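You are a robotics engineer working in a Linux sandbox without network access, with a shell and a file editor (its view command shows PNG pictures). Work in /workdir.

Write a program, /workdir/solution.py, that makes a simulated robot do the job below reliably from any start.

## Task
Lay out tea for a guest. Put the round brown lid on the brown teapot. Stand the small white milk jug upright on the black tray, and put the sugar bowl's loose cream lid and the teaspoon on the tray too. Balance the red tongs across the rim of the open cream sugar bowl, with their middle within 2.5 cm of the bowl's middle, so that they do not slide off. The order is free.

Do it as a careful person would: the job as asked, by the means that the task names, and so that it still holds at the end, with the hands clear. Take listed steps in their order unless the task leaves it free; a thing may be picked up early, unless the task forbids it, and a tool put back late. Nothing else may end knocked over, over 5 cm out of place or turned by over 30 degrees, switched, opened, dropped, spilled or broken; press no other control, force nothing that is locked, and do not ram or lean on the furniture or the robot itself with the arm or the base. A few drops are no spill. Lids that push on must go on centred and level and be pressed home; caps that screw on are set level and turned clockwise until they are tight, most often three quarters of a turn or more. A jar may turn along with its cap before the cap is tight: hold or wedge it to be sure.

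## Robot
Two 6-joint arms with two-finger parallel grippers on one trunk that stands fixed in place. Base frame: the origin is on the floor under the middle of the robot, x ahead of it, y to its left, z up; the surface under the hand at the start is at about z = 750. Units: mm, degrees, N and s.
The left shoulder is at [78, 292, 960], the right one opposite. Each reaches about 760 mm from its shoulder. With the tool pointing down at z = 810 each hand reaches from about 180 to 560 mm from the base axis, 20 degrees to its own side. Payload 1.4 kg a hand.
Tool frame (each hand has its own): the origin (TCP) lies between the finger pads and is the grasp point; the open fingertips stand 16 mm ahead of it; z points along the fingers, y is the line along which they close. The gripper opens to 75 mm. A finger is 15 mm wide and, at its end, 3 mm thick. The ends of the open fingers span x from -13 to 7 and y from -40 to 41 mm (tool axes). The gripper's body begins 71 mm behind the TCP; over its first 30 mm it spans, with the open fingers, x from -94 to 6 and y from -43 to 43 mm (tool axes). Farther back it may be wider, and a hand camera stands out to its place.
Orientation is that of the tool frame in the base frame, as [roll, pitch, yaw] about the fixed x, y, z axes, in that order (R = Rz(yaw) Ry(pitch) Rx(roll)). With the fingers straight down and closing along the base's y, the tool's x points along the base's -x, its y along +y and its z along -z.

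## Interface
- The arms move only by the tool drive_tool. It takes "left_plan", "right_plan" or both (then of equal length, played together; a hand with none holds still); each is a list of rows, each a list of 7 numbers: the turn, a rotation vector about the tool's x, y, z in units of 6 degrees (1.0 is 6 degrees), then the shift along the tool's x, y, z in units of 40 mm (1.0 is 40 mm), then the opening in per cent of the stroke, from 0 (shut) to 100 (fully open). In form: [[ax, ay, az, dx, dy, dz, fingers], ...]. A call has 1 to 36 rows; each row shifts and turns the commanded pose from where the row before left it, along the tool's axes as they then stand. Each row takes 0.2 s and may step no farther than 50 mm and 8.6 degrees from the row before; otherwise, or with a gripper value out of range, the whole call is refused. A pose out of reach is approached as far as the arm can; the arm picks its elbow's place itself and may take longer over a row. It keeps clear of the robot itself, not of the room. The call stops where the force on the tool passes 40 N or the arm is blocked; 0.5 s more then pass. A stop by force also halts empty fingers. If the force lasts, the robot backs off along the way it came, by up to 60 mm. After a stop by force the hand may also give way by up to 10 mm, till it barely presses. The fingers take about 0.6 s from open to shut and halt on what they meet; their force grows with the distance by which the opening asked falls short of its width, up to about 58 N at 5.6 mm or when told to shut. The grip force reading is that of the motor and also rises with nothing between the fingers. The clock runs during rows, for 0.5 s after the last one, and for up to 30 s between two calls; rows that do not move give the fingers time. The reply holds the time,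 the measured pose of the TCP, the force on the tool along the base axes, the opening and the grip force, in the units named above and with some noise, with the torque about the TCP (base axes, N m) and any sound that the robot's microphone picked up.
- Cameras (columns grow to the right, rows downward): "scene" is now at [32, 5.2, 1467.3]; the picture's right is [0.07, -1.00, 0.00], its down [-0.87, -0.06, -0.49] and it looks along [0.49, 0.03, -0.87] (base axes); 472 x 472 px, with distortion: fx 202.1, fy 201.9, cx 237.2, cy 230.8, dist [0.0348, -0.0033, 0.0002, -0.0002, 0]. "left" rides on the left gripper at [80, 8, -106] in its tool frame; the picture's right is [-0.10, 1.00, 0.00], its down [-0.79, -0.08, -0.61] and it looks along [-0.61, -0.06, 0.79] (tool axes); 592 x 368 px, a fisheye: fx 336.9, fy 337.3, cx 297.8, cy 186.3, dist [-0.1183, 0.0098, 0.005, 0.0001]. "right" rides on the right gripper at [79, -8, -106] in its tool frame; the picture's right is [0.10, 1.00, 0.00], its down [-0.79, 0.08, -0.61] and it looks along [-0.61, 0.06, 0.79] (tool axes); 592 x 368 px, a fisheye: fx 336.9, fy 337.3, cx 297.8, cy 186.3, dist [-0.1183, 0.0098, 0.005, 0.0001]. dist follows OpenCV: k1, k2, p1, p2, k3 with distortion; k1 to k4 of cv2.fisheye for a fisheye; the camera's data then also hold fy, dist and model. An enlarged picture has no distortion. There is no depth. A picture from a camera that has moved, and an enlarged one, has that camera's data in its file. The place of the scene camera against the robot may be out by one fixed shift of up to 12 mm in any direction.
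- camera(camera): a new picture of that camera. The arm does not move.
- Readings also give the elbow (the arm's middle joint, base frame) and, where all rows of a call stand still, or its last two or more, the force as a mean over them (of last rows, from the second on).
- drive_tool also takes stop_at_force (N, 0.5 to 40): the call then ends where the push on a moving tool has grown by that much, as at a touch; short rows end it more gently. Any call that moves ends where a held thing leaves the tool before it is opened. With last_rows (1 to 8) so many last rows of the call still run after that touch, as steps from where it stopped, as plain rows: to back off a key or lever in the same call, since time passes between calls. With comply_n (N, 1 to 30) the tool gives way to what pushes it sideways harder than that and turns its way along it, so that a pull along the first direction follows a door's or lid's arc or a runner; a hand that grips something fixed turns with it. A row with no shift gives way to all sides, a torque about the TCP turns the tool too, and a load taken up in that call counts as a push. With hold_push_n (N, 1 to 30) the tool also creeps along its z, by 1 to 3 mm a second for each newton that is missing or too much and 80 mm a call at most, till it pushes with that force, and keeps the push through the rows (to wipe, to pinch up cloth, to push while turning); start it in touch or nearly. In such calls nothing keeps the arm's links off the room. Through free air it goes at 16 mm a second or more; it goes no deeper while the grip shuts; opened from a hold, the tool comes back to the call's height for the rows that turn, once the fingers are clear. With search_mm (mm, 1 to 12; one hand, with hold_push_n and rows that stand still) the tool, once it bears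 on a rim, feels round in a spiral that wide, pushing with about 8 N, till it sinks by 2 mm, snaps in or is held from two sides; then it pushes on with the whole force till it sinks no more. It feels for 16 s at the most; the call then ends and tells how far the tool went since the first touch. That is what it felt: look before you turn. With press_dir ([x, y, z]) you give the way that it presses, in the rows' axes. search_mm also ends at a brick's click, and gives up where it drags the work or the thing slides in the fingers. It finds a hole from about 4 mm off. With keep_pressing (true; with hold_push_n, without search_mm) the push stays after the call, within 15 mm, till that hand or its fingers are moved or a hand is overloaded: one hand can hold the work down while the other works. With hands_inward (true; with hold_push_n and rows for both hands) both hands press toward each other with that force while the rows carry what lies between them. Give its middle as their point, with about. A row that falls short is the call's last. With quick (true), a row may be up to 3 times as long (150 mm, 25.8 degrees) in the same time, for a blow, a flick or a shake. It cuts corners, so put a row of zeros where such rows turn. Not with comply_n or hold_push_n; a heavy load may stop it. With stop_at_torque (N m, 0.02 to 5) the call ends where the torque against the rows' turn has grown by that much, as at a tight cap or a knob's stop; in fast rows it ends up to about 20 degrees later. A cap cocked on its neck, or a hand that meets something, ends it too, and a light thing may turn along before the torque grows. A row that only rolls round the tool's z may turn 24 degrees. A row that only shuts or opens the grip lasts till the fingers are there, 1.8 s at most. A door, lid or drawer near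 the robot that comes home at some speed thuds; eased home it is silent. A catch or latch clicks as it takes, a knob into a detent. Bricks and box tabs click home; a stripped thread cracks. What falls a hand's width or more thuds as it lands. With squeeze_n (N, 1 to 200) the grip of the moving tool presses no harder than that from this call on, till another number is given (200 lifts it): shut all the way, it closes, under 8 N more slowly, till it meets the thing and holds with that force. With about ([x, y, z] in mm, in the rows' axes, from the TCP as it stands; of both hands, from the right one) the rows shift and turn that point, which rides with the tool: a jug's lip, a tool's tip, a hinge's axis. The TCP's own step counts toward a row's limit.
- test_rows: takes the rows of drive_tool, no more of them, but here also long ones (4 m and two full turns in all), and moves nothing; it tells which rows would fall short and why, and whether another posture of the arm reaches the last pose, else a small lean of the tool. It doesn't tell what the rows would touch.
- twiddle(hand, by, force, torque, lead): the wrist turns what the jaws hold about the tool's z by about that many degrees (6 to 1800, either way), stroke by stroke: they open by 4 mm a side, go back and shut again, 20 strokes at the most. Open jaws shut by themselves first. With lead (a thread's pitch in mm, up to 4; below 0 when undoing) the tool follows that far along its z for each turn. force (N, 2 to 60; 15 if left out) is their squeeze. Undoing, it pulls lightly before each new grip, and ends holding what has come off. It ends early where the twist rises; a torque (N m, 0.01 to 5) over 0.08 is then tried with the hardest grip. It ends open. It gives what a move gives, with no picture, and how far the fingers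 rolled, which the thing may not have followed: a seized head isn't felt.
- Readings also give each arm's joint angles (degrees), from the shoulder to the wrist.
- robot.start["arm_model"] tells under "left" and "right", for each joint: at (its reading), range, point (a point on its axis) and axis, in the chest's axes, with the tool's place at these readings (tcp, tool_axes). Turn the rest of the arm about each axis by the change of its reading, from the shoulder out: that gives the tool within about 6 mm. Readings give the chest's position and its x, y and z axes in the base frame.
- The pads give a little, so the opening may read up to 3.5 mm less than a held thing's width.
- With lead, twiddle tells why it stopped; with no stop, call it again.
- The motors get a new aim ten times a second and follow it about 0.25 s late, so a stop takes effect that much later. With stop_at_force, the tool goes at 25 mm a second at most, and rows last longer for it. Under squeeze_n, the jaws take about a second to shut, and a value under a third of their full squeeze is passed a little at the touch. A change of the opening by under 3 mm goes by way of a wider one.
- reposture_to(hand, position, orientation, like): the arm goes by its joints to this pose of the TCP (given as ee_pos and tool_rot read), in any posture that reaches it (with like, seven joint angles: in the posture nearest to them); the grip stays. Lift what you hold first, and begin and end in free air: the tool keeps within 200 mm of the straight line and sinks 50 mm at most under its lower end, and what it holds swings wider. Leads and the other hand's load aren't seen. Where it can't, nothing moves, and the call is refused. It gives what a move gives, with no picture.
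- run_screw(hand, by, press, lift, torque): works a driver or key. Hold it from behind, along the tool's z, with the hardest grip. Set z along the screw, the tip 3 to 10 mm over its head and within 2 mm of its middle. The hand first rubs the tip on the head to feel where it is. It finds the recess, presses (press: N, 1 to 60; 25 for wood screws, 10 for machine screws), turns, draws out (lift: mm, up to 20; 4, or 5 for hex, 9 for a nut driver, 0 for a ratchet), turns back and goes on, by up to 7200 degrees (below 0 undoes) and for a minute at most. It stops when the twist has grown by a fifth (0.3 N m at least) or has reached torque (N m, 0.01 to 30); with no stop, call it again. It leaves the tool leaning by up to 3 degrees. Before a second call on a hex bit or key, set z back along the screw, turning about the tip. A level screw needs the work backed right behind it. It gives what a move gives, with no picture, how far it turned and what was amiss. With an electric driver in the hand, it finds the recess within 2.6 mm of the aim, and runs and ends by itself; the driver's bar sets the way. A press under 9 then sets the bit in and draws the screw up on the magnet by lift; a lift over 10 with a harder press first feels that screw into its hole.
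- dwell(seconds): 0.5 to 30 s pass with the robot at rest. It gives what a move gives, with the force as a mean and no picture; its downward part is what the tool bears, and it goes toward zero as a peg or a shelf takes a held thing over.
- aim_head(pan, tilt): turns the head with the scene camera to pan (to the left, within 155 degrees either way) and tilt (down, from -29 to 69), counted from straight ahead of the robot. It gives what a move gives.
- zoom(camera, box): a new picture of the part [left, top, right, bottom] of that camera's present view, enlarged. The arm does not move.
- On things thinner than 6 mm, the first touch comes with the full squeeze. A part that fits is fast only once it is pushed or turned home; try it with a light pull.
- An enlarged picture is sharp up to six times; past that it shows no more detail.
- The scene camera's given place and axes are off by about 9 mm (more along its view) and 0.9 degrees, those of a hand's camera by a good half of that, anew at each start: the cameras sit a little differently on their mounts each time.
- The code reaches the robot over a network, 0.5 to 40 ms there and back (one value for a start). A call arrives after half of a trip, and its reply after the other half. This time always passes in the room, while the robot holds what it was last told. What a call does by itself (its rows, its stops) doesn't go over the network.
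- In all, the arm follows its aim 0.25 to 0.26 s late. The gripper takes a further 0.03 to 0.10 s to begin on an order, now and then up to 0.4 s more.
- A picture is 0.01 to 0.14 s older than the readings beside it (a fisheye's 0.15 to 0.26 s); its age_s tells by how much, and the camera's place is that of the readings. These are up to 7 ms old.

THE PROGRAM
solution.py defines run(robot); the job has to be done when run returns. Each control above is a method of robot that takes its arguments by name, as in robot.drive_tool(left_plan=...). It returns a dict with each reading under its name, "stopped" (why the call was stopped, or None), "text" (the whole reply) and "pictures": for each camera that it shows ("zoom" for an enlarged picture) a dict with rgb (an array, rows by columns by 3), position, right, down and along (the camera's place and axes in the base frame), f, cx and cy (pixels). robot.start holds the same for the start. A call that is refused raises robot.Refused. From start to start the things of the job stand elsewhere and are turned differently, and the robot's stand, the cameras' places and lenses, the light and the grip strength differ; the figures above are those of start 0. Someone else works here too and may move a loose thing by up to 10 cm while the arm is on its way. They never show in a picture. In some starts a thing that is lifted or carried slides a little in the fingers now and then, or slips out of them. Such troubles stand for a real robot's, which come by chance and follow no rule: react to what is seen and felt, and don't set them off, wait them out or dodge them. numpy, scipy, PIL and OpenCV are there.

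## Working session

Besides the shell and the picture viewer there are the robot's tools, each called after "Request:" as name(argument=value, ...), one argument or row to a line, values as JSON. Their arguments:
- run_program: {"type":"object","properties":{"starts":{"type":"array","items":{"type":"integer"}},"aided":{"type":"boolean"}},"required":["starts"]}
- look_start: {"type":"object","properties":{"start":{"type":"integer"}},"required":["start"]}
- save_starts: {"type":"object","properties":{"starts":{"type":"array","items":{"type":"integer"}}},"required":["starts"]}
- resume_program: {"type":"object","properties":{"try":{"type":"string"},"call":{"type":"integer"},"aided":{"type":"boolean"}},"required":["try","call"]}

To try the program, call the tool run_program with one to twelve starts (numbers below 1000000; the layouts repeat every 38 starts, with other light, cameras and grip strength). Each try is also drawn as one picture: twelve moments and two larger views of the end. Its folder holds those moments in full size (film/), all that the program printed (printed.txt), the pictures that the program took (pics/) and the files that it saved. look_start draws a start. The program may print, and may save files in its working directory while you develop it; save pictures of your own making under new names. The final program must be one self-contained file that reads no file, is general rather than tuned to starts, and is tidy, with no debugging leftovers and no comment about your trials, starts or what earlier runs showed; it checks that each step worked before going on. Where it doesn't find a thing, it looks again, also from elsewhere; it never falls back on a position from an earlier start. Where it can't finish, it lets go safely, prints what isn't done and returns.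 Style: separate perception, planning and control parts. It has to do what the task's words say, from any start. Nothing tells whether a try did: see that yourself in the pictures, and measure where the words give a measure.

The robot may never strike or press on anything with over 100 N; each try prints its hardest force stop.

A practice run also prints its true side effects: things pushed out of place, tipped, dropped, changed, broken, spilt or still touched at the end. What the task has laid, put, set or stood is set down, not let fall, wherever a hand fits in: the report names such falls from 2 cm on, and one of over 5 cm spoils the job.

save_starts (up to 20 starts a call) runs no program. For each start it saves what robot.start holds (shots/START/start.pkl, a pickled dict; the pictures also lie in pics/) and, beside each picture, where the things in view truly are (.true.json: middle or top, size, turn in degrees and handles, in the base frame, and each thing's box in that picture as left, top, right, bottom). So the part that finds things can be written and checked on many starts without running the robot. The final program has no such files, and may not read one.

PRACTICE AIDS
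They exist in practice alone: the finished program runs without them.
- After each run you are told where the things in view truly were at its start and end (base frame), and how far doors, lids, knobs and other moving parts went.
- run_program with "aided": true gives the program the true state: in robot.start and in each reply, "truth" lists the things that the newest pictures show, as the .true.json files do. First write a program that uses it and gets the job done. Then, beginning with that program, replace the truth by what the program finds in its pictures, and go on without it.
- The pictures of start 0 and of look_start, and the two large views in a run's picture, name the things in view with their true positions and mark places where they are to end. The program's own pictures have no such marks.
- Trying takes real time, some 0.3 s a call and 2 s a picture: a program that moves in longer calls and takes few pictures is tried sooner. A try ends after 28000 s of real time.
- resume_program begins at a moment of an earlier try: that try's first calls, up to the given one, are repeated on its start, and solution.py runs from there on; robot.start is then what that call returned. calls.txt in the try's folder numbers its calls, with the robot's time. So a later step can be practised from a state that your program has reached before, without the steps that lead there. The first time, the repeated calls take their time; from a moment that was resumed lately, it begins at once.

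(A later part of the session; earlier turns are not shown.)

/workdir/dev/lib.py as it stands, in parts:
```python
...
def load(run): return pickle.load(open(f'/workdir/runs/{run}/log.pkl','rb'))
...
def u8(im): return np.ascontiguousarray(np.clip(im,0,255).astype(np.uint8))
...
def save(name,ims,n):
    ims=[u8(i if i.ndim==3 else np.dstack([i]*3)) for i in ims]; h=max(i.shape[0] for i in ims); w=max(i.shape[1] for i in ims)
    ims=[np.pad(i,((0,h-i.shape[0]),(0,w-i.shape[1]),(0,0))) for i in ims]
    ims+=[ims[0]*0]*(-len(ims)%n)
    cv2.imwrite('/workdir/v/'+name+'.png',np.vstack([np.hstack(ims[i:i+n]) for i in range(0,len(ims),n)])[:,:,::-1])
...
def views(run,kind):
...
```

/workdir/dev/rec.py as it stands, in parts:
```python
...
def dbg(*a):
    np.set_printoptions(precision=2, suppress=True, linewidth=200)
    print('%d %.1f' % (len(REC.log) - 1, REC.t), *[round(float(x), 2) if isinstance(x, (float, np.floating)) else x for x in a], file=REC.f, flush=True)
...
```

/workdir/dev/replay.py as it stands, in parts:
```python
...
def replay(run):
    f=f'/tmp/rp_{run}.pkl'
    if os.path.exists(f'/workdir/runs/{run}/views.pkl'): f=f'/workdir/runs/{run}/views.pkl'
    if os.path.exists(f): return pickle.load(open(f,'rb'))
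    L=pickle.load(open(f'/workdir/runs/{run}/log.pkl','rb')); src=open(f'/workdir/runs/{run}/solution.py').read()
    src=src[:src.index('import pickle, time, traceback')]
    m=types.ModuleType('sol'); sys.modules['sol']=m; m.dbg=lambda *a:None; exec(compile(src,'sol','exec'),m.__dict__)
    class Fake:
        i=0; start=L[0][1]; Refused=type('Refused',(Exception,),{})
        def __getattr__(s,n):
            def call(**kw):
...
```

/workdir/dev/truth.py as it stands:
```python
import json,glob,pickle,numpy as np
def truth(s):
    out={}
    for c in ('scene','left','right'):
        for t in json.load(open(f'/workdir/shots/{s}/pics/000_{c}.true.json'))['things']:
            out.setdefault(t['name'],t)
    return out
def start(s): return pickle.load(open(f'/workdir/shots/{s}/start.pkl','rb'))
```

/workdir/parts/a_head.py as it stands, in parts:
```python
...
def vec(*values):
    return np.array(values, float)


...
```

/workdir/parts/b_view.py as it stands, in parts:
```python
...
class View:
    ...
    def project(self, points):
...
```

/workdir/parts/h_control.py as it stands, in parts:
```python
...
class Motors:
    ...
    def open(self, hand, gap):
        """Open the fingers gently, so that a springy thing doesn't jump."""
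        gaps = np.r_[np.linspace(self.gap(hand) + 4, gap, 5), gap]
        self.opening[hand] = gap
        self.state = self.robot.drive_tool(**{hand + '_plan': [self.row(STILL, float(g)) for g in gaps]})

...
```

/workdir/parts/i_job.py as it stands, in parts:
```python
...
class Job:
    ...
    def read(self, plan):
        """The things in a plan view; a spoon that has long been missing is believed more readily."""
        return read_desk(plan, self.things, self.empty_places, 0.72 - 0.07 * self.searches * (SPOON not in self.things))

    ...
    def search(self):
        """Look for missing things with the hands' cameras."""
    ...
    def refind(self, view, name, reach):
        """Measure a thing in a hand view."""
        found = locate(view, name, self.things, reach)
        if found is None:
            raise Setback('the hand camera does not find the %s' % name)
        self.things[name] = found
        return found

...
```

```bash
cd /workdir && ls runs | grep ^025 && df -h /workdir | tail -1 && du -sh runs && cat > dev/t64.py <<'EOF'
import glob,re,sys
for f in sorted(glob.glob('/workdir/runs/%s*/dbg.txt'%sys.argv[1])):
    L=open(f).read().split('\n')
    for i,l in enumerate(L):
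        if ' DROP ' in l:
            n=int(l.split()[0]); name=re.search(r'DROP (.*) \d+',l).group(1)
            T=[k for k in L if 'TRUE '+name+' [' in k and k.split()[0].isdigit()]
            before=[k for k in T if int(k.split()[0])<=n][-1:]; after=[k for k in T if n<int(k.split()[0])<=n+22]
            g=lambda a: a and re.search(r'\[.*?\]',a[0]).group(0)
            print(f[14:-8],n,name,l.split()[-1],g(before),'->',g(after[:1]),'->',g(after[-1:]))
EOF
python3 dev/t64.py 025; ls runs/025_start98 2>/dev/null
```

```text
025_start101
025_start102
025_start103
025_start104
025_start105
025_start106
025_start107
025_start97
025_start98
025_start99
/dev/vda        252G   12G   70G  14% /
9.2G	runs
025_start101 70 teapot lid 22 [575. 211. 795.   0.] -> [512. 305. 771. 131.] -> [511. 303. 771. 131.]
025_start101 138 sugar bowl lid 22 [655.  34. 793.   0.] -> [374.   0. 770.   3.] -> [374.   0. 770.   3.]
025_start101 249 teaspoon 16 [407.  68. 783.   2.] -> [ 417. -178.  781.   28.] -> [ 417. -178.  781.   28.]
025_start101 351 milk jug 19 [557. -62. 822.   0.] -> [ 467. -297.  799.   39.] -> [ 467. -297.  799.   39.]
025_start102 65 teapot lid 11 [518. 231. 793.   0.] -> [559. 319. 780.  22.] -> [559. 319. 780.  22.]
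025_start102 303 sugar bowl lid 18 [627. 114. 793.   1.] -> [394. -24. 778.   8.] -> [394. -24. 778.   8.]
025_start102 409 teaspoon 16 [398.  14. 782.   8.] -> [ 453. -133.  762.   13.] -> [ 453. -133.  762.   13.]
025_start102 523 milk jug 22 [632. -21. 828.   0.] -> [ 415. -261.  805.    0.] -> [ 415. -261.  805.    0.]
025_start103 70 teapot lid 11 [632. 218. 796.   0.] -> [473. 281. 786.  49.] -> [473. 281. 786.  49.]
025_start103 172 sugar bowl lid 12 [551.  62. 791.   0.] -> [380.   2. 768.   0.] -> [380.   2. 768.   0.]
025_start103 298 teaspoon 14 [448.  36. 783.  21.] -> [ 412. -178.  778.   18.] -> [ 412. -178.  778.   18.]
025_start103 369 milk jug 11 [557. -61. 825.   1.] -> [ 492. -260.  788.   96.] -> [ 492. -260.  788.   96.]
025_start104 68 teapot lid 17 [602. 252. 796.   0.] -> [434. 351. 799.   9.] -> [434. 351. 799.   9.]
025_start104 115 sugar bowl lid 8 [669.  90. 795.   0.] -> [569.  83. 768.   0.] -> [569.  83. 768.   0.]
025_start104 228 teaspoon 8 [322.  89. 783.   1.] -> [381. -17. 768.  13.] -> [381. -17. 768.  13.]
025_start104 324 milk jug 9 [611. -26. 837.   0.] -> [ 438. -190.  787.   96.] -> [ 443. -193.  784.   96.]
025_start104 421 tongs 15 [441. 425. 791.   1.] -> [319. 303. 775.  90.] -> [319. 303. 775.  90.]
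025_start105 69 teapot lid 17 [540. 210. 799.   1.] -> [588. 347. 770.   0.] -> [588. 347. 770.   0.]
025_start105 112 sugar bowl lid 22 [534.  95. 793.   0.] -> [ 340. -155.  773.    0.] -> [ 340. -155.  773.    0.]
025_start105 223 teaspoon 7 [345.  40. 785.   1.] -> [412. -25. 757.   5.] -> [412. -25. 757.   5.]
025_start105 333 milk jug 17 [577. -10. 825.   1.] -> [ 599. -229.  781.   88.] -> [ 595. -234.  781.   77.]
025_start105 430 tongs 10 [357. 483. 792.   0.] -> [332. 377. 765.   0.] -> [332. 377. 765.   0.]
025_start106 69 teapot lid 11 [519. 156. 797.   0.] -> [550. 262. 770.   0.] -> [550. 262. 770.   0.]
025_start106 207 sugar bowl lid 21 [515.   2. 794.   0.] -> [ 347. -182.  784.   22.] -> [ 347. -182.  784.   22.]
025_start106 279 teaspoon 22 [280. -57. 784.   0.] -> [ 358. -291.  762.    0.] -> [ 358. -291.  762.    0.]
025_start106 389 milk jug 12 [ 508. -110.  827.    1.] -> [ 431. -298.  802.   32.] -> [ 431. -298.  802.   32.]
025_start106 484 tongs 19 [316. 369. 792.   1.] -> [306. 210. 765.   0.] -> [306. 210. 765.   0.]
025_start107 69 teapot lid 22 [496. 289. 796.   0.] -> [445. 302. 771. 176.] -> [445. 301. 770. 180.]
025_start107 152 teaspoon 11 [471.  77. 783.   0.] -> [367.  20. 757.   0.] -> [367.  20. 757.   0.]
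025_start107 261 milk jug 13 [494. -50. 825.   1.] -> [ 403. -154.  785.   76.] -> [ 403. -154.  785.   76.]
025_start107 361 sugar bowl lid 15 [628. -73. 796.   0.] -> [ 512. -131.  789.    0.] -> [ 512. -131.  789.    0.]
025_start97 70 teapot lid 15 [521. 122. 797.   0.] -> [502. 239. 770.   0.] -> [502. 239. 770.   0.]
025_start97 201 sugar bowl lid 18 [634.   4. 793.   0.] -> [382. -42. 775.  14.] -> [373. -95. 768.   0.]
025_start97 305 teaspoon 18 [393. -19. 784.  22.] -> [ 390. -249.  762.    5.] -> [ 390. -249.  762.    5.]
025_start97 350 milk jug 8 [ 558. -110.  828.    1.] -> [ 389. -232.  810.   88.] -> [ 389. -232.  810.   88.]
025_start97 447 tongs 13 [402. 350. 792.   0.] -> [370. 208. 765.   0.] -> [370. 208. 765.   0.]
025_start98 68 teapot lid 21 [498. 117. 795.   0.] -> [501. 131. 770.   0.] -> [501. 131. 770.   0.]
025_start98 202 sugar bowl lid 7 [597.   1. 794.   0.] -> [502.  14. 770.   3.] -> [502.  14. 770.   3.]
025_start98 314 teaspoon 20 [410.   5. 784.   1.] -> [ 355. -301.  762.   13.] -> [ 355. -301.  762.   13.]
025_start98 423 milk jug 18 [ 550. -111.  824.    0.] -> [ 354. -325.  809.   91.] -> [ 352. -328.  809.   92.]
025_start99 70 teapot lid 16 [621. 203. 797.   0.] -> [472. 315. 785.  44.] -> [479. 317. 783.  31.]
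025_start99 150 sugar bowl lid 19 [556.  44. 796.   0.] -> [387. -88. 781.  27.] -> [387. -88. 781.  27.]
025_start99 247 teaspoon 20 [297.  55. 783.   2.] -> [ 336. -208.  770.    9.] -> [ 336. -208.  770.    9.]
025_start99 353 milk jug 22 [558. -61. 824.   0.] -> [ 427. -325.  806.    1.] -> [ 458. -379.  787.   76.]
025_start99 489 tongs 18 [435. 296. 791.   1.] -> [355. 288. 796.  53.] -> [357. 273. 758.  90.]
dbg.txt
pics
printed.txt
solution.py
```

```bash
cd /workdir && for r in 101 102 103 107 98; do echo "== $r: $(tail -1 runs/025_start$r/dbg.txt | cut -c1-100)"; grep -E "MOVE|SETBACK|search" runs/025_start$r/dbg.txt | grep -v "search" | awk '{$2="";print}' | cut -c1-60 | sed 's/the hand camera does not find/NOFIND/; s/\[.*//' | tr '\n' ';' | cut -c1-900; echo; tail -2 runs/025_start$r/printed.txt; done; du -sh runs/025_start104 runs/024_start81
```

```text
== 101: 386 492.5 search {'teaspoon'} ['tray', 'sugar bowl lid']
40  MOVE teapot lid left 1.85 True 35.0 ;71  SETBACK dropped;85  MOVE teapot lid left 2.05 True 35.0 ;92  SETBACK NOFIND the teapot lid;109  MOVE sugar bowl lid left 5.52 True 45.0 ;139  SETBACK dropped;155  MOVE sugar bowl lid left 1.84 True 30.0 ;216  MOVE teaspoon right 3.11 True 10.0 ;250  SETBACK dropped;265  MOVE teaspoon right 3.68 True 25.0 ;274  SETBACK NOFIND the teaspoon;322  MOVE milk jug right 2.71 True 25.0 ;352  SETBACK dropped;

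Moving the teaspoon: the hand camera does not find the teaspoon.
Moving the milk jug: dropped.
== 102: 596 561.4   tongs 0.94
40  MOVE teapot lid left 5.01 True 50.0 ;66  SETBACK dropped;82  MOVE teapot lid left 7.96 True 50.0 ;236  SETBACK it does not sink into the opening;274  MOVE sugar bowl lid left 2.69 True 35.0 ;304  SETBACK dropped;320  MOVE sugar bowl lid right 1.81 True 20.0 ;378  MOVE teaspoon right 2.4 True 10.0 ;410  SETBACK dropped;425  MOVE teaspoon right 1.29 True 5.0 ;490  MOVE milk jug left 5.59 True 55.0 ;524  SETBACK dropped;541  MOVE milk jug right 1.29 True 20.0 ;

Moving the teaspoon: dropped.
Moving the milk jug: dropped.
== 103: 416 554.1 search {'milk jug'} ['sugar bowl', 'tongs', 'teaspoon']
40  MOVE teapot lid left 3.03 True 40.0 ;71  SETBACK dropped;86  MOVE teapot lid left 3.45 True 40.0 ;94  SETBACK NOFIND the teapot lid;143  MOVE sugar bowl lid left 3.24 True 30.0 ;173  SETBACK dropped;205  MOVE sugar bowl lid right 2.27 True 25.0 ;265  MOVE teaspoon right 5.0 True 20.0 ;299  SETBACK dropped;314  MOVE teaspoon right 6.71 True 35.0 ;323  SETBACK NOFIND the teaspoon;340  MOVE milk jug right 2.58 True 30.0 ;370  SETBACK dropped;385  MOVE milk jug right 3.15 True 40.0 ;388  SETBACK NOFIND the milk jug;

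Moving the milk jug: dropped.
Moving the milk jug: the hand camera does not find the milk jug.
== 107: 396 501.4 search {'milk jug'} ['tray', 'sugar bowl', 'teaspoon']
40  MOVE teapot lid left 1.56 True 35.0 ;70  SETBACK dropped;84  MOVE teapot lid left 1.72 True 35.0 ;104  SETBACK the fingers do not hold the teapot lid;120  MOVE teaspoon left 5.59 True 30.0 ;153  SETBACK dropped;168  MOVE teaspoon right 2.4 True 10.0 ;233  MOVE milk jug right 2.5 True 25.0 ;262  SETBACK dropped;277  MOVE milk jug right 2.73 True 25.0 ;281  SETBACK NOFIND the milk jug;329  MOVE sugar bowl lid right 3.49 True 45.0 ;362  SETBACK dropped;

Moving the milk jug: the hand camera does not find the milk jug.
Moving the sugar bowl lid: dropped.
== 98: 485 531.7 search {'milk jug'} ['tray', 'teapot lid', 'tongs']
40  MOVE teapot lid left 1.95 True 35.0 ;69  SETBACK dropped;84  MOVE teapot lid left 2.23 True 35.0 ;172  MOVE sugar bowl lid left 3.12 True 35.0 ;203  SETBACK dropped;218  MOVE sugar bowl lid left 3.0 True 30.0 ;283  MOVE teaspoon right 3.43 True 10.0 ;315  SETBACK dropped;331  MOVE teaspoon right 1.12 True -5.0 ;395  MOVE milk jug right 2.65 True 25.0 ;424  SETBACK dropped;439  MOVE milk jug right 3.12 True 20.0 ;442  SETBACK NOFIND the milk jug;

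Moving the milk jug: dropped.
Moving the milk jug: the hand camera does not find the milk jug.
188M	runs/025_start104
90M	runs/024_start81
```

```bash
cd /workdir && cat > dev/t65.py <<'EOF'
from lib import *
ims=[]
for spec in sys.argv[1:]:
    run,idx,x,y=spec.split(':'); idx=int(idx)
    P=[o for o in pickle.load(open(f'/workdir/runs/{run}/views.pkl','rb')) if o['kind']=='plan' and o['i']>idx]
    for o in views(run,'plan'):
        if o['i']!=P[0]['i']: continue
        v=o['view']; c=v.project(vec(float(x),float(y),775)).astype(int); im=u8((v.rgb/255)**.7*255)
        im=np.pad(im,((150,150),(150,150),(0,0)))[c[1]:c[1]+300,c[0]:c[0]+300].copy(); cv2.putText(im,run[9:]+' '+str(o['i']),(5,20),0,.6,(0,255,255)); ims.append(im)
save('a',ims,4)
EOF
python3 dev/t65.py 025_start105:69:540:350 025_start106:484:306:190 025_start106:389:431:-298 025_start104:421:319:303 025_start104:600:450:160 025_start97:400:389:-290 025_start99:70:500:340 025_start99:489:340:280
```

```text
(no output)
```

View /workdir/v/a.png

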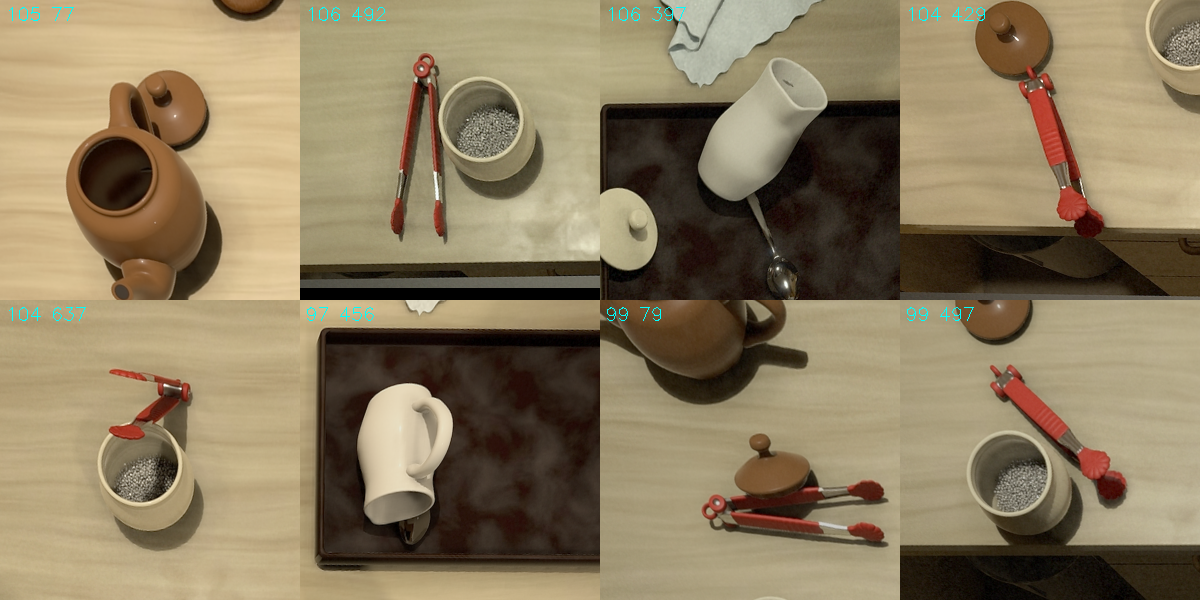

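```bash
cd /workdir; ls; ls parts dev; wc -l parts/*; cat build.sh release.sh; du -sh runs; df -h . | tail -1
```

```text
__pycache__
build.sh
dev
parts
parts_bak_0
parts_v1
pics
release.sh
runs
shots
solution.py
start0
v
dev:
a1.py
a2.py
a3.py
a4.py
a5.py
a6.py
a7.py
base0.py
e1.py
e2.py
e20.py
e21.py
e3.py
e30.py
e31.py
e4.py
e5.py
e6.py
e7.py
e8.py
ed.py
f.sh
fit.py
geo.py
handcal.pkl
handobs.pkl
hv.py
kin.py
lib.py
p0.py
pv.py
rec.py
replay.py
scenecal.pkl
sum.py
t1.py
t10.py
t11.py
t12.py
t13.py
t14.py
t15.py
t16.py
t17.py
t18.py
t19.py
t2.py
t20.py
t21.py
t22.py
t23.py
t24.py
t25.py
t26.py
t27.py
t28.py
t29.py
t3.py
t30.py
t31.py
t32.py
t33.py
t34.py
t35.py
t36.py
t37.py
t38.py
t39.py
t4.py
t40.py
t41.py
t42.py
t43.py
t44.py
t45.py
t46.py
t47.py
t48.py
t49.py
t5.py
t50.py
t51.py
t52.py
t53.py
t54.py
t55.py
t56.py
t57.py
t58.py
t59.py
t6.py
t60.py
t61.py
t62.py
t63.py
t64.py
t65.py
t7.py
t8.py
t9.py
truth.py

parts:
a_head.py
a_kin.py
a_models.py
b_view.py
c_rims.py
d_stencil.py
e_hand.py
e_scene.py
f_calib.py
g_plan.py
h_control.py
i_job.py
  135 parts/a_head.py
   35 parts/a_kin.py
  165 parts/a_models.py
  162 parts/b_view.py
  231 parts/c_rims.py
  110 parts/d_stencil.py
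   35 parts/e_hand.py
  226 parts/e_scene.py
  147 parts/f_calib.py
  268 parts/g_plan.py
  234 parts/h_control.py
  310 parts/i_job.py
 2058 total
#!/bin/bash
# usage: build.sh [experiment file]
cd /workdir
cat parts/[a-y]_*.py $1 dev/rec.py > solution.py
python3 -m py_compile solution.py
#!/bin/bash
cd /workdir
cat parts/[a-y]_*.py | grep -v '^ *dbg(' > solution.py
python3 -m py_compile solution.py
9.2G	runs
/dev/vda        252G   12G   70G  14% /
```

```bash
cd /workdir; cat parts/i_job.py
```

```text
# ======================================================================================
# The job
# ======================================================================================

# Pitch, swing and height of the looks that calibrate a hand; the second set is for when the first isn't enough.
CALIBRATION_LOOKS = (((15, -25, 945), (35, 0, 925), (20, 25, 935)), ((25, -10, 960), (10, 10, 930), (30, 30, 970)))
# Bearing, distance, swing and pitch of the looks with which a hand searches the desk.
SEARCH_LOOKS = ((25, 420, -55, 20), (10, 270, 0, -5), (-45, 270, 0, -5), (-45, 450, 55, 25), (-10, 480, 0, 25))
# Shifts along and across the line of sight with which the teapot's lid is tried, and how far it sinks from the rim.
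LID_NUDGES = ((-1, 0), (-1, 0), (1.5, 0), (-3.5, 0), (-1, 2), (-1, -2))
LID_SINK = 6.5
MOST_MOVES, MOST_FAILURES, MOST_SEARCHES = 22, 7, 3
TASKS = {POT_LID: 'the lid is not on the teapot', BOWL_LID: "the sugar bowl's lid is not on the tray",
         SPOON: 'the teaspoon is not on the tray', JUG: 'the milk jug is not on the tray',
         TONGS: 'the tongs are not across the sugar bowl'}


class Job:
    """Looks at the desk, moves one thing, and looks again, until all is laid out.

    A thing is `settled` once a hand has set it down and as long as the head sees it in its place.
    """

    def __init__(self, robot):
        self.robot = robot
        self.motors = Motors(robot)
        self.cameras = Cameras(robot, self.motors)
        self.arms = {hand: Arm(self.motors, hand) for hand in HANDS}
        self.things, self.bare = {}, np.zeros((0, 3))
        self.failed, self.empty_places, self.doubted = [], [], []
        self.settled = set()
        self.tongs_grasped = None
        self.searches = 0

    def work(self):
        self.motors.drive({hand: [PARKED[hand]] for hand in HANDS})
        self.robot.aim_head(pan=8, tilt=56)
        self.calibrate()
        self.survey()
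        for _ in range(MOST_MOVES):
            move = choose_move(self.next_up(), self.things, self.bare, self.failed)
            if move is None and not self.may_search():
                break
            went_well = move is not None and self.carry_out(move)
            self.survey()
            if went_well and move.final and move.name not in self.settled:
                print('The %s did not stay in place.' % move.name)
                self.failed.append(move)

    def unfinished(self):
        return [name for name in GOALS if name not in self.settled]

    def next_up(self):
        """The unfinished things that can be tried now; those that keep failing come last."""
        failures = Counter(move.name for move in self.failed)
        return [name for name in sorted(self.unfinished(), key=lambda name: failures[name] // 2)
                if {name, GOALS[name]} <= self.things.keys() and failures[name] < MOST_FAILURES]

    def missing(self):
        return SHAPES.keys() - self.things.keys()

    def may_search(self):
        return bool(self.missing()) and self.searches < MOST_SEARCHES

    # ---- Getting to know the desk ----

    def calibrate(self):
        for _ in range(3):
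            plan = self.cameras.desk()
            things = {name: pose for name in RIMS if (pose := find_round(plan, name))}
            if len(things) >= 3:
                break
        if not things:
            raise Setback('none of the china is in sight')
        calibration, looks, hands = Calibration(plan, things), [], HANDS
        for styles in CALIBRATION_LOOKS:
            for hand in hands:
                own = []
                for style in styles:
                    self.arms[hand].swing(look_pose(hand, self.cameras.mounts[hand], style, things))
                    own.append(self.cameras.raw_look(hand))
                self.arms[hand].swing(PARKED[hand])
                looks += own
                mount = find_mount([look.view for look in looks if look.hand == hand], self.cameras.mounts[hand])
                dbg('mount', mount and mount.p - self.cameras.mounts[hand].p)
                calibration.arms[hand].mount = mount or self.cameras.mounts[hand]
                for look in own:
                    hide_gripper(look.view, calibration.arms[hand].mount, FULL_GAP)
            agreed = calibration.solve(looks)
            dbg('calib', agreed, calibration.head, *[a.errors for a in calibration.arms.values()])
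            hands = [hand for hand in HANDS
                     if agreed[hand] < 5 or calibration.arms[hand].mount is self.cameras.mounts[hand]]
            if not hands:
                break
        self.cameras.head = calibration.head
        for hand, arm in self.arms.items():
            arm.model = calibration.arms[hand]

    def read(self, plan):
        """The things in a plan view; a spoon that has long been missing is believed more readily."""
        return read_desk(plan, self.things, self.empty_places, 0.72 - 0.07 * self.searches * (SPOON not in self.things))

    def survey(self):
        """Find all things afresh; one that is hidden now keeps the place where it last was."""
        plan = self.cameras.desk()
        seen = self.read(plan)
        if TEAPOT in seen and POT_LID not in seen and is_done(POT_LID, self.things):
            del self.things[POT_LID]
        self.things.update(seen)
        self.bare = bare_places(plan)
        dbg('survey', len(seen), len(self.bare), {n: np.r_[p.p, bearing(p.R[:, 0])].round(1).tolist() for n, p in seen.items()})
        if self.may_search():
            self.searches += 1
            self.search()
        self.settled = {name for name in self.settled if is_done(name, self.things)}

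    def search(self):
        """Look for missing things with the hands' cameras."""
        for hand, arm in self.arms.items():
            side = 1 if hand == 'left' else -1
            for angle, radius, swing, pitch in SEARCH_LOOKS:
                if missing := self.missing():
                    arm.swing(Pose(level(SHOULDERS[hand]) + radius * heading(side * angle) + 950 * UP,
                                   pointing(side * (angle + swing), pitch)))
                    view = self.cameras.look(arm)
                    seen = self.read(plan_view([view], view.pose.p, *DESK_AREA))
                    dbg('search', missing, list(seen))
                    self.things.update({name: seen[name] for name in missing & seen.keys()})
            arm.swing(PARKED[hand])

    def refind(self, view, name, reach):
        """Measure a thing in a hand view."""
        found = locate(view, name, self.things, reach)
        if found is None:
            raise Setback('the hand camera does not find the %s' % name)
        self.things[name] = found
        return found

    # ---- Moving one thing ----

    def carry_out(self, move):
        """Make a move and take the hand out of the way. False if there was a setback."""
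        arm, origin, went_well = self.arms[move.hand], self.things[move.name], True
        dbg('MOVE', move.name, move.hand, move.cost, move.final, np.degrees(np.arcsin(-move.grasp.R[2, 0])), move.grasp.p, move.goal.p)
        try:
            if self.take(arm, move):
                self.put(arm, move.seats)
        except Setback as why:
            print('Moving the %s: %s.' % (move.name, why))
            dbg('SETBACK', why)
            self.failed.append(move)
            self.recover(arm, origin)
            went_well = False
        arm.withdraw(self.things)
        return went_well

    def take(self, arm, move):
        """Grasp and lift a thing. False if a close look shows that there is no need to."""
        name, planned = move.name, self.things[move.name]
        self.motors.opening[arm.hand] = GRIPS[name].gap
        lookout = first_look_pose(name, arm.hand, move.grasp, self.things)
        arm.travel(lookout, self.things)
        arm.approach(lookout, 5, 15)
        try:
            pose = self.refind(self.cameras.look(arm), name, 20)
        except Setback:
            self.empty_places.append(planned.p)
            self.things.pop(name)
            raise
        arm.approach(moved_along(move.grasp, name, planned, pose).shifted((36 if name == JUG else 20) * UP), 3, 10)
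        view = self.cameras.look(arm)
        if name == POT_LID and is_done(name, self.things) and lid_is_seated(view, self.things[TEAPOT]):
            self.settled.add(name)
            return False
        pose = self.refind(view, name, 8)
        grasp = moved_along(move.grasp, name, planned, pose)
        if name == SPOON:
            pose = pose.shifted(arm.creep(grasp, deepest=18 if lies_flat(pose) else 6) * UP)
            arm.relax()
        else:
            arm.approach(grasp, 1.5, 5)
        dbg('pad at', arm.where().local(pose.apply(GRIPS[name].point)), pose.p[2])
        arm.grasp(name, pose)
        if name == TONGS:
            self.tongs_grasped = in_tool_axes(self.cameras.look(arm), arm), arm.held
        arm.rise(LIFT)
        self.watch_load(arm)
        return True

    def watch_load(self, arm):
        """Look whether the thing is still in the hand and how it sits there. Returns the view."""
        view = self.cameras.look(arm)
        arm.check_load()
        if arm.load == TONGS:
            arm.held = tongs_in_hand(in_tool_axes(view, arm), *self.tongs_grasped)
        elif arm.load in RIMS:
            arm.held = round_in_hand(in_tool_axes(view, arm), arm.load, arm.held)
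        return view

    def carry(self, arm, seats):
        """Bring the held thing upright over one of the seats. Returns its pose on that seat and the view of it."""
        for _ in range(3):
            held = arm.held
            carry = plan_carry(arm.load, arm.hand, arm.where(), held, seats, self.things)
            if carry is None:
                raise Setback('there is no way to carry it')
            _, goal, way = carry
            dbg('carry', carry[0], goal.p, max(p.p[2] for p in way) - way[0].p[2])
            arm.follow(way[1:], 25)
            view = self.watch_load(arm)
            if support_of(arm.load, goal.p[2]) == BOWL and arm.held.angle_to(self.tongs_grasped[1]) > 7:
                raise Setback('they have slid in the fingers')
            if held.angle_to(arm.held) < 7:
                break
        return goal, view

    def put(self, arm, seats):
        """Carry the held thing to one of the seats, set it down and let go."""
        name = arm.load
        goal, view = self.carry(arm, seats)
        on_teapot = support_of(name, goal.p[2]) == TEAPOT
        if on_teapot:
            goal = self.seat_lid(arm, goal)
        else:
            goal = self.aim_at_seat(arm, goal, view)
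            above = arm.creep(goal @ arm.held.inverse())
            dbg('  touch', above)
            if above > 15:
                raise Setback('something is in its place')
        arm.let_go()
        self.things[name] = goal
        if on_teapot:
            arm.rise(18)
        if not on_teapot or lid_is_seated(self.cameras.look(arm), self.things[TEAPOT]):
            self.settled.add(name)
        arm.rise(HOVER - 18 * on_teapot)

    def aim_at_seat(self, arm, goal, view, reach=22):
        """The held thing's goal as it is now, from a view of what is to bear it."""
        name, tray = arm.load, self.things.get(TRAY)
        before = [(name, arm.where() @ arm.held)] if name in RIMS else []
        if support := support_of(name, goal.p[2]):
            old = self.things[support]
            if found := locate(view, support, self.things, reach, before):
                self.things[support] = found
                return goal.shifted(found.p - old.p)
            self.doubt(support)
        elif tray and on_tray(tray, goal.p):
            before += [(other, self.things[other]) for other in ({JUG, BOWL_LID} - {name}) & self.things.keys()]
            if not tray_is_at(view, tray, goal.p, before):
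                self.doubt(TRAY)
        return goal

    def doubt(self, support):
        """Give up the move, unless the head has seen the support again at a place where a hand missed it before."""
        place = self.things[support].p
        if not any(span(place - other) < 15 for other in self.doubted):
            self.doubted.append(place)
            raise Setback('the %s is not where it was' % support)

    def seat_lid(self, arm, goal):
        """Centre the lid over the teapot by sight and lower it till it has sunk into the opening."""
        reach = 22
        for along, across in LID_NUDGES:
            for _ in range(3):
                arm.approach((goal @ arm.held.inverse()).shifted((LID_SINK + 12) * UP), 2.5, 8)
                expected, goal, reach = goal, self.aim_at_seat(arm, goal, self.watch_load(arm), reach), 8
                if np.linalg.norm(goal.p - expected.p) < 6:
                    break
            sideways = unit(level(arm.where().R[:, 1]))
            shift = along * np.cross(sideways, UP) + across * sideways
            on_rim = (goal @ arm.held.inverse()).shifted(shift + LID_SINK * UP)
            arm.approach(on_rim.shifted(6 * UP), 1, 4)
            above = arm.creep(on_rim, 3.0)
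            dbg('  lid above', above)
            if above < -LID_SINK / 2:
                return goal
        raise Setback('it does not sink into the opening')

    def recover(self, arm, origin):
        """Set a held thing back where it came from, or else down where it is, and clear the hand."""
        with suppress(Setback):
            if arm.load:
                arm.rise(12)
                self.put(arm, Seats(origin.p[None], np.zeros(1)))
                return
        self.set_down(arm)
        arm.rise(HOVER)

    def set_down(self, arm):
        with suppress(Setback):
            if arm.load:
                arm.creep(arm.where().shifted((DESK - (arm.where() @ arm.held).p[2]) * UP))
                arm.let_go()


def run(robot):
    job = Job(robot)
    try:
        job.work()
    except Exception as why:  # Whatever the reason, nothing may be left in a hand.
        print('Stopped: %s.' % why)
        for arm in job.arms.values():
            with suppress(robot.Refused):
                job.set_down(arm)
                arm.withdraw(job.things)
    unfinished = job.unfinished()
    print('Not done: %s.' % '; '.join(TASKS[name] for name in unfinished) if unfinished else 'Tea is laid out.')
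```

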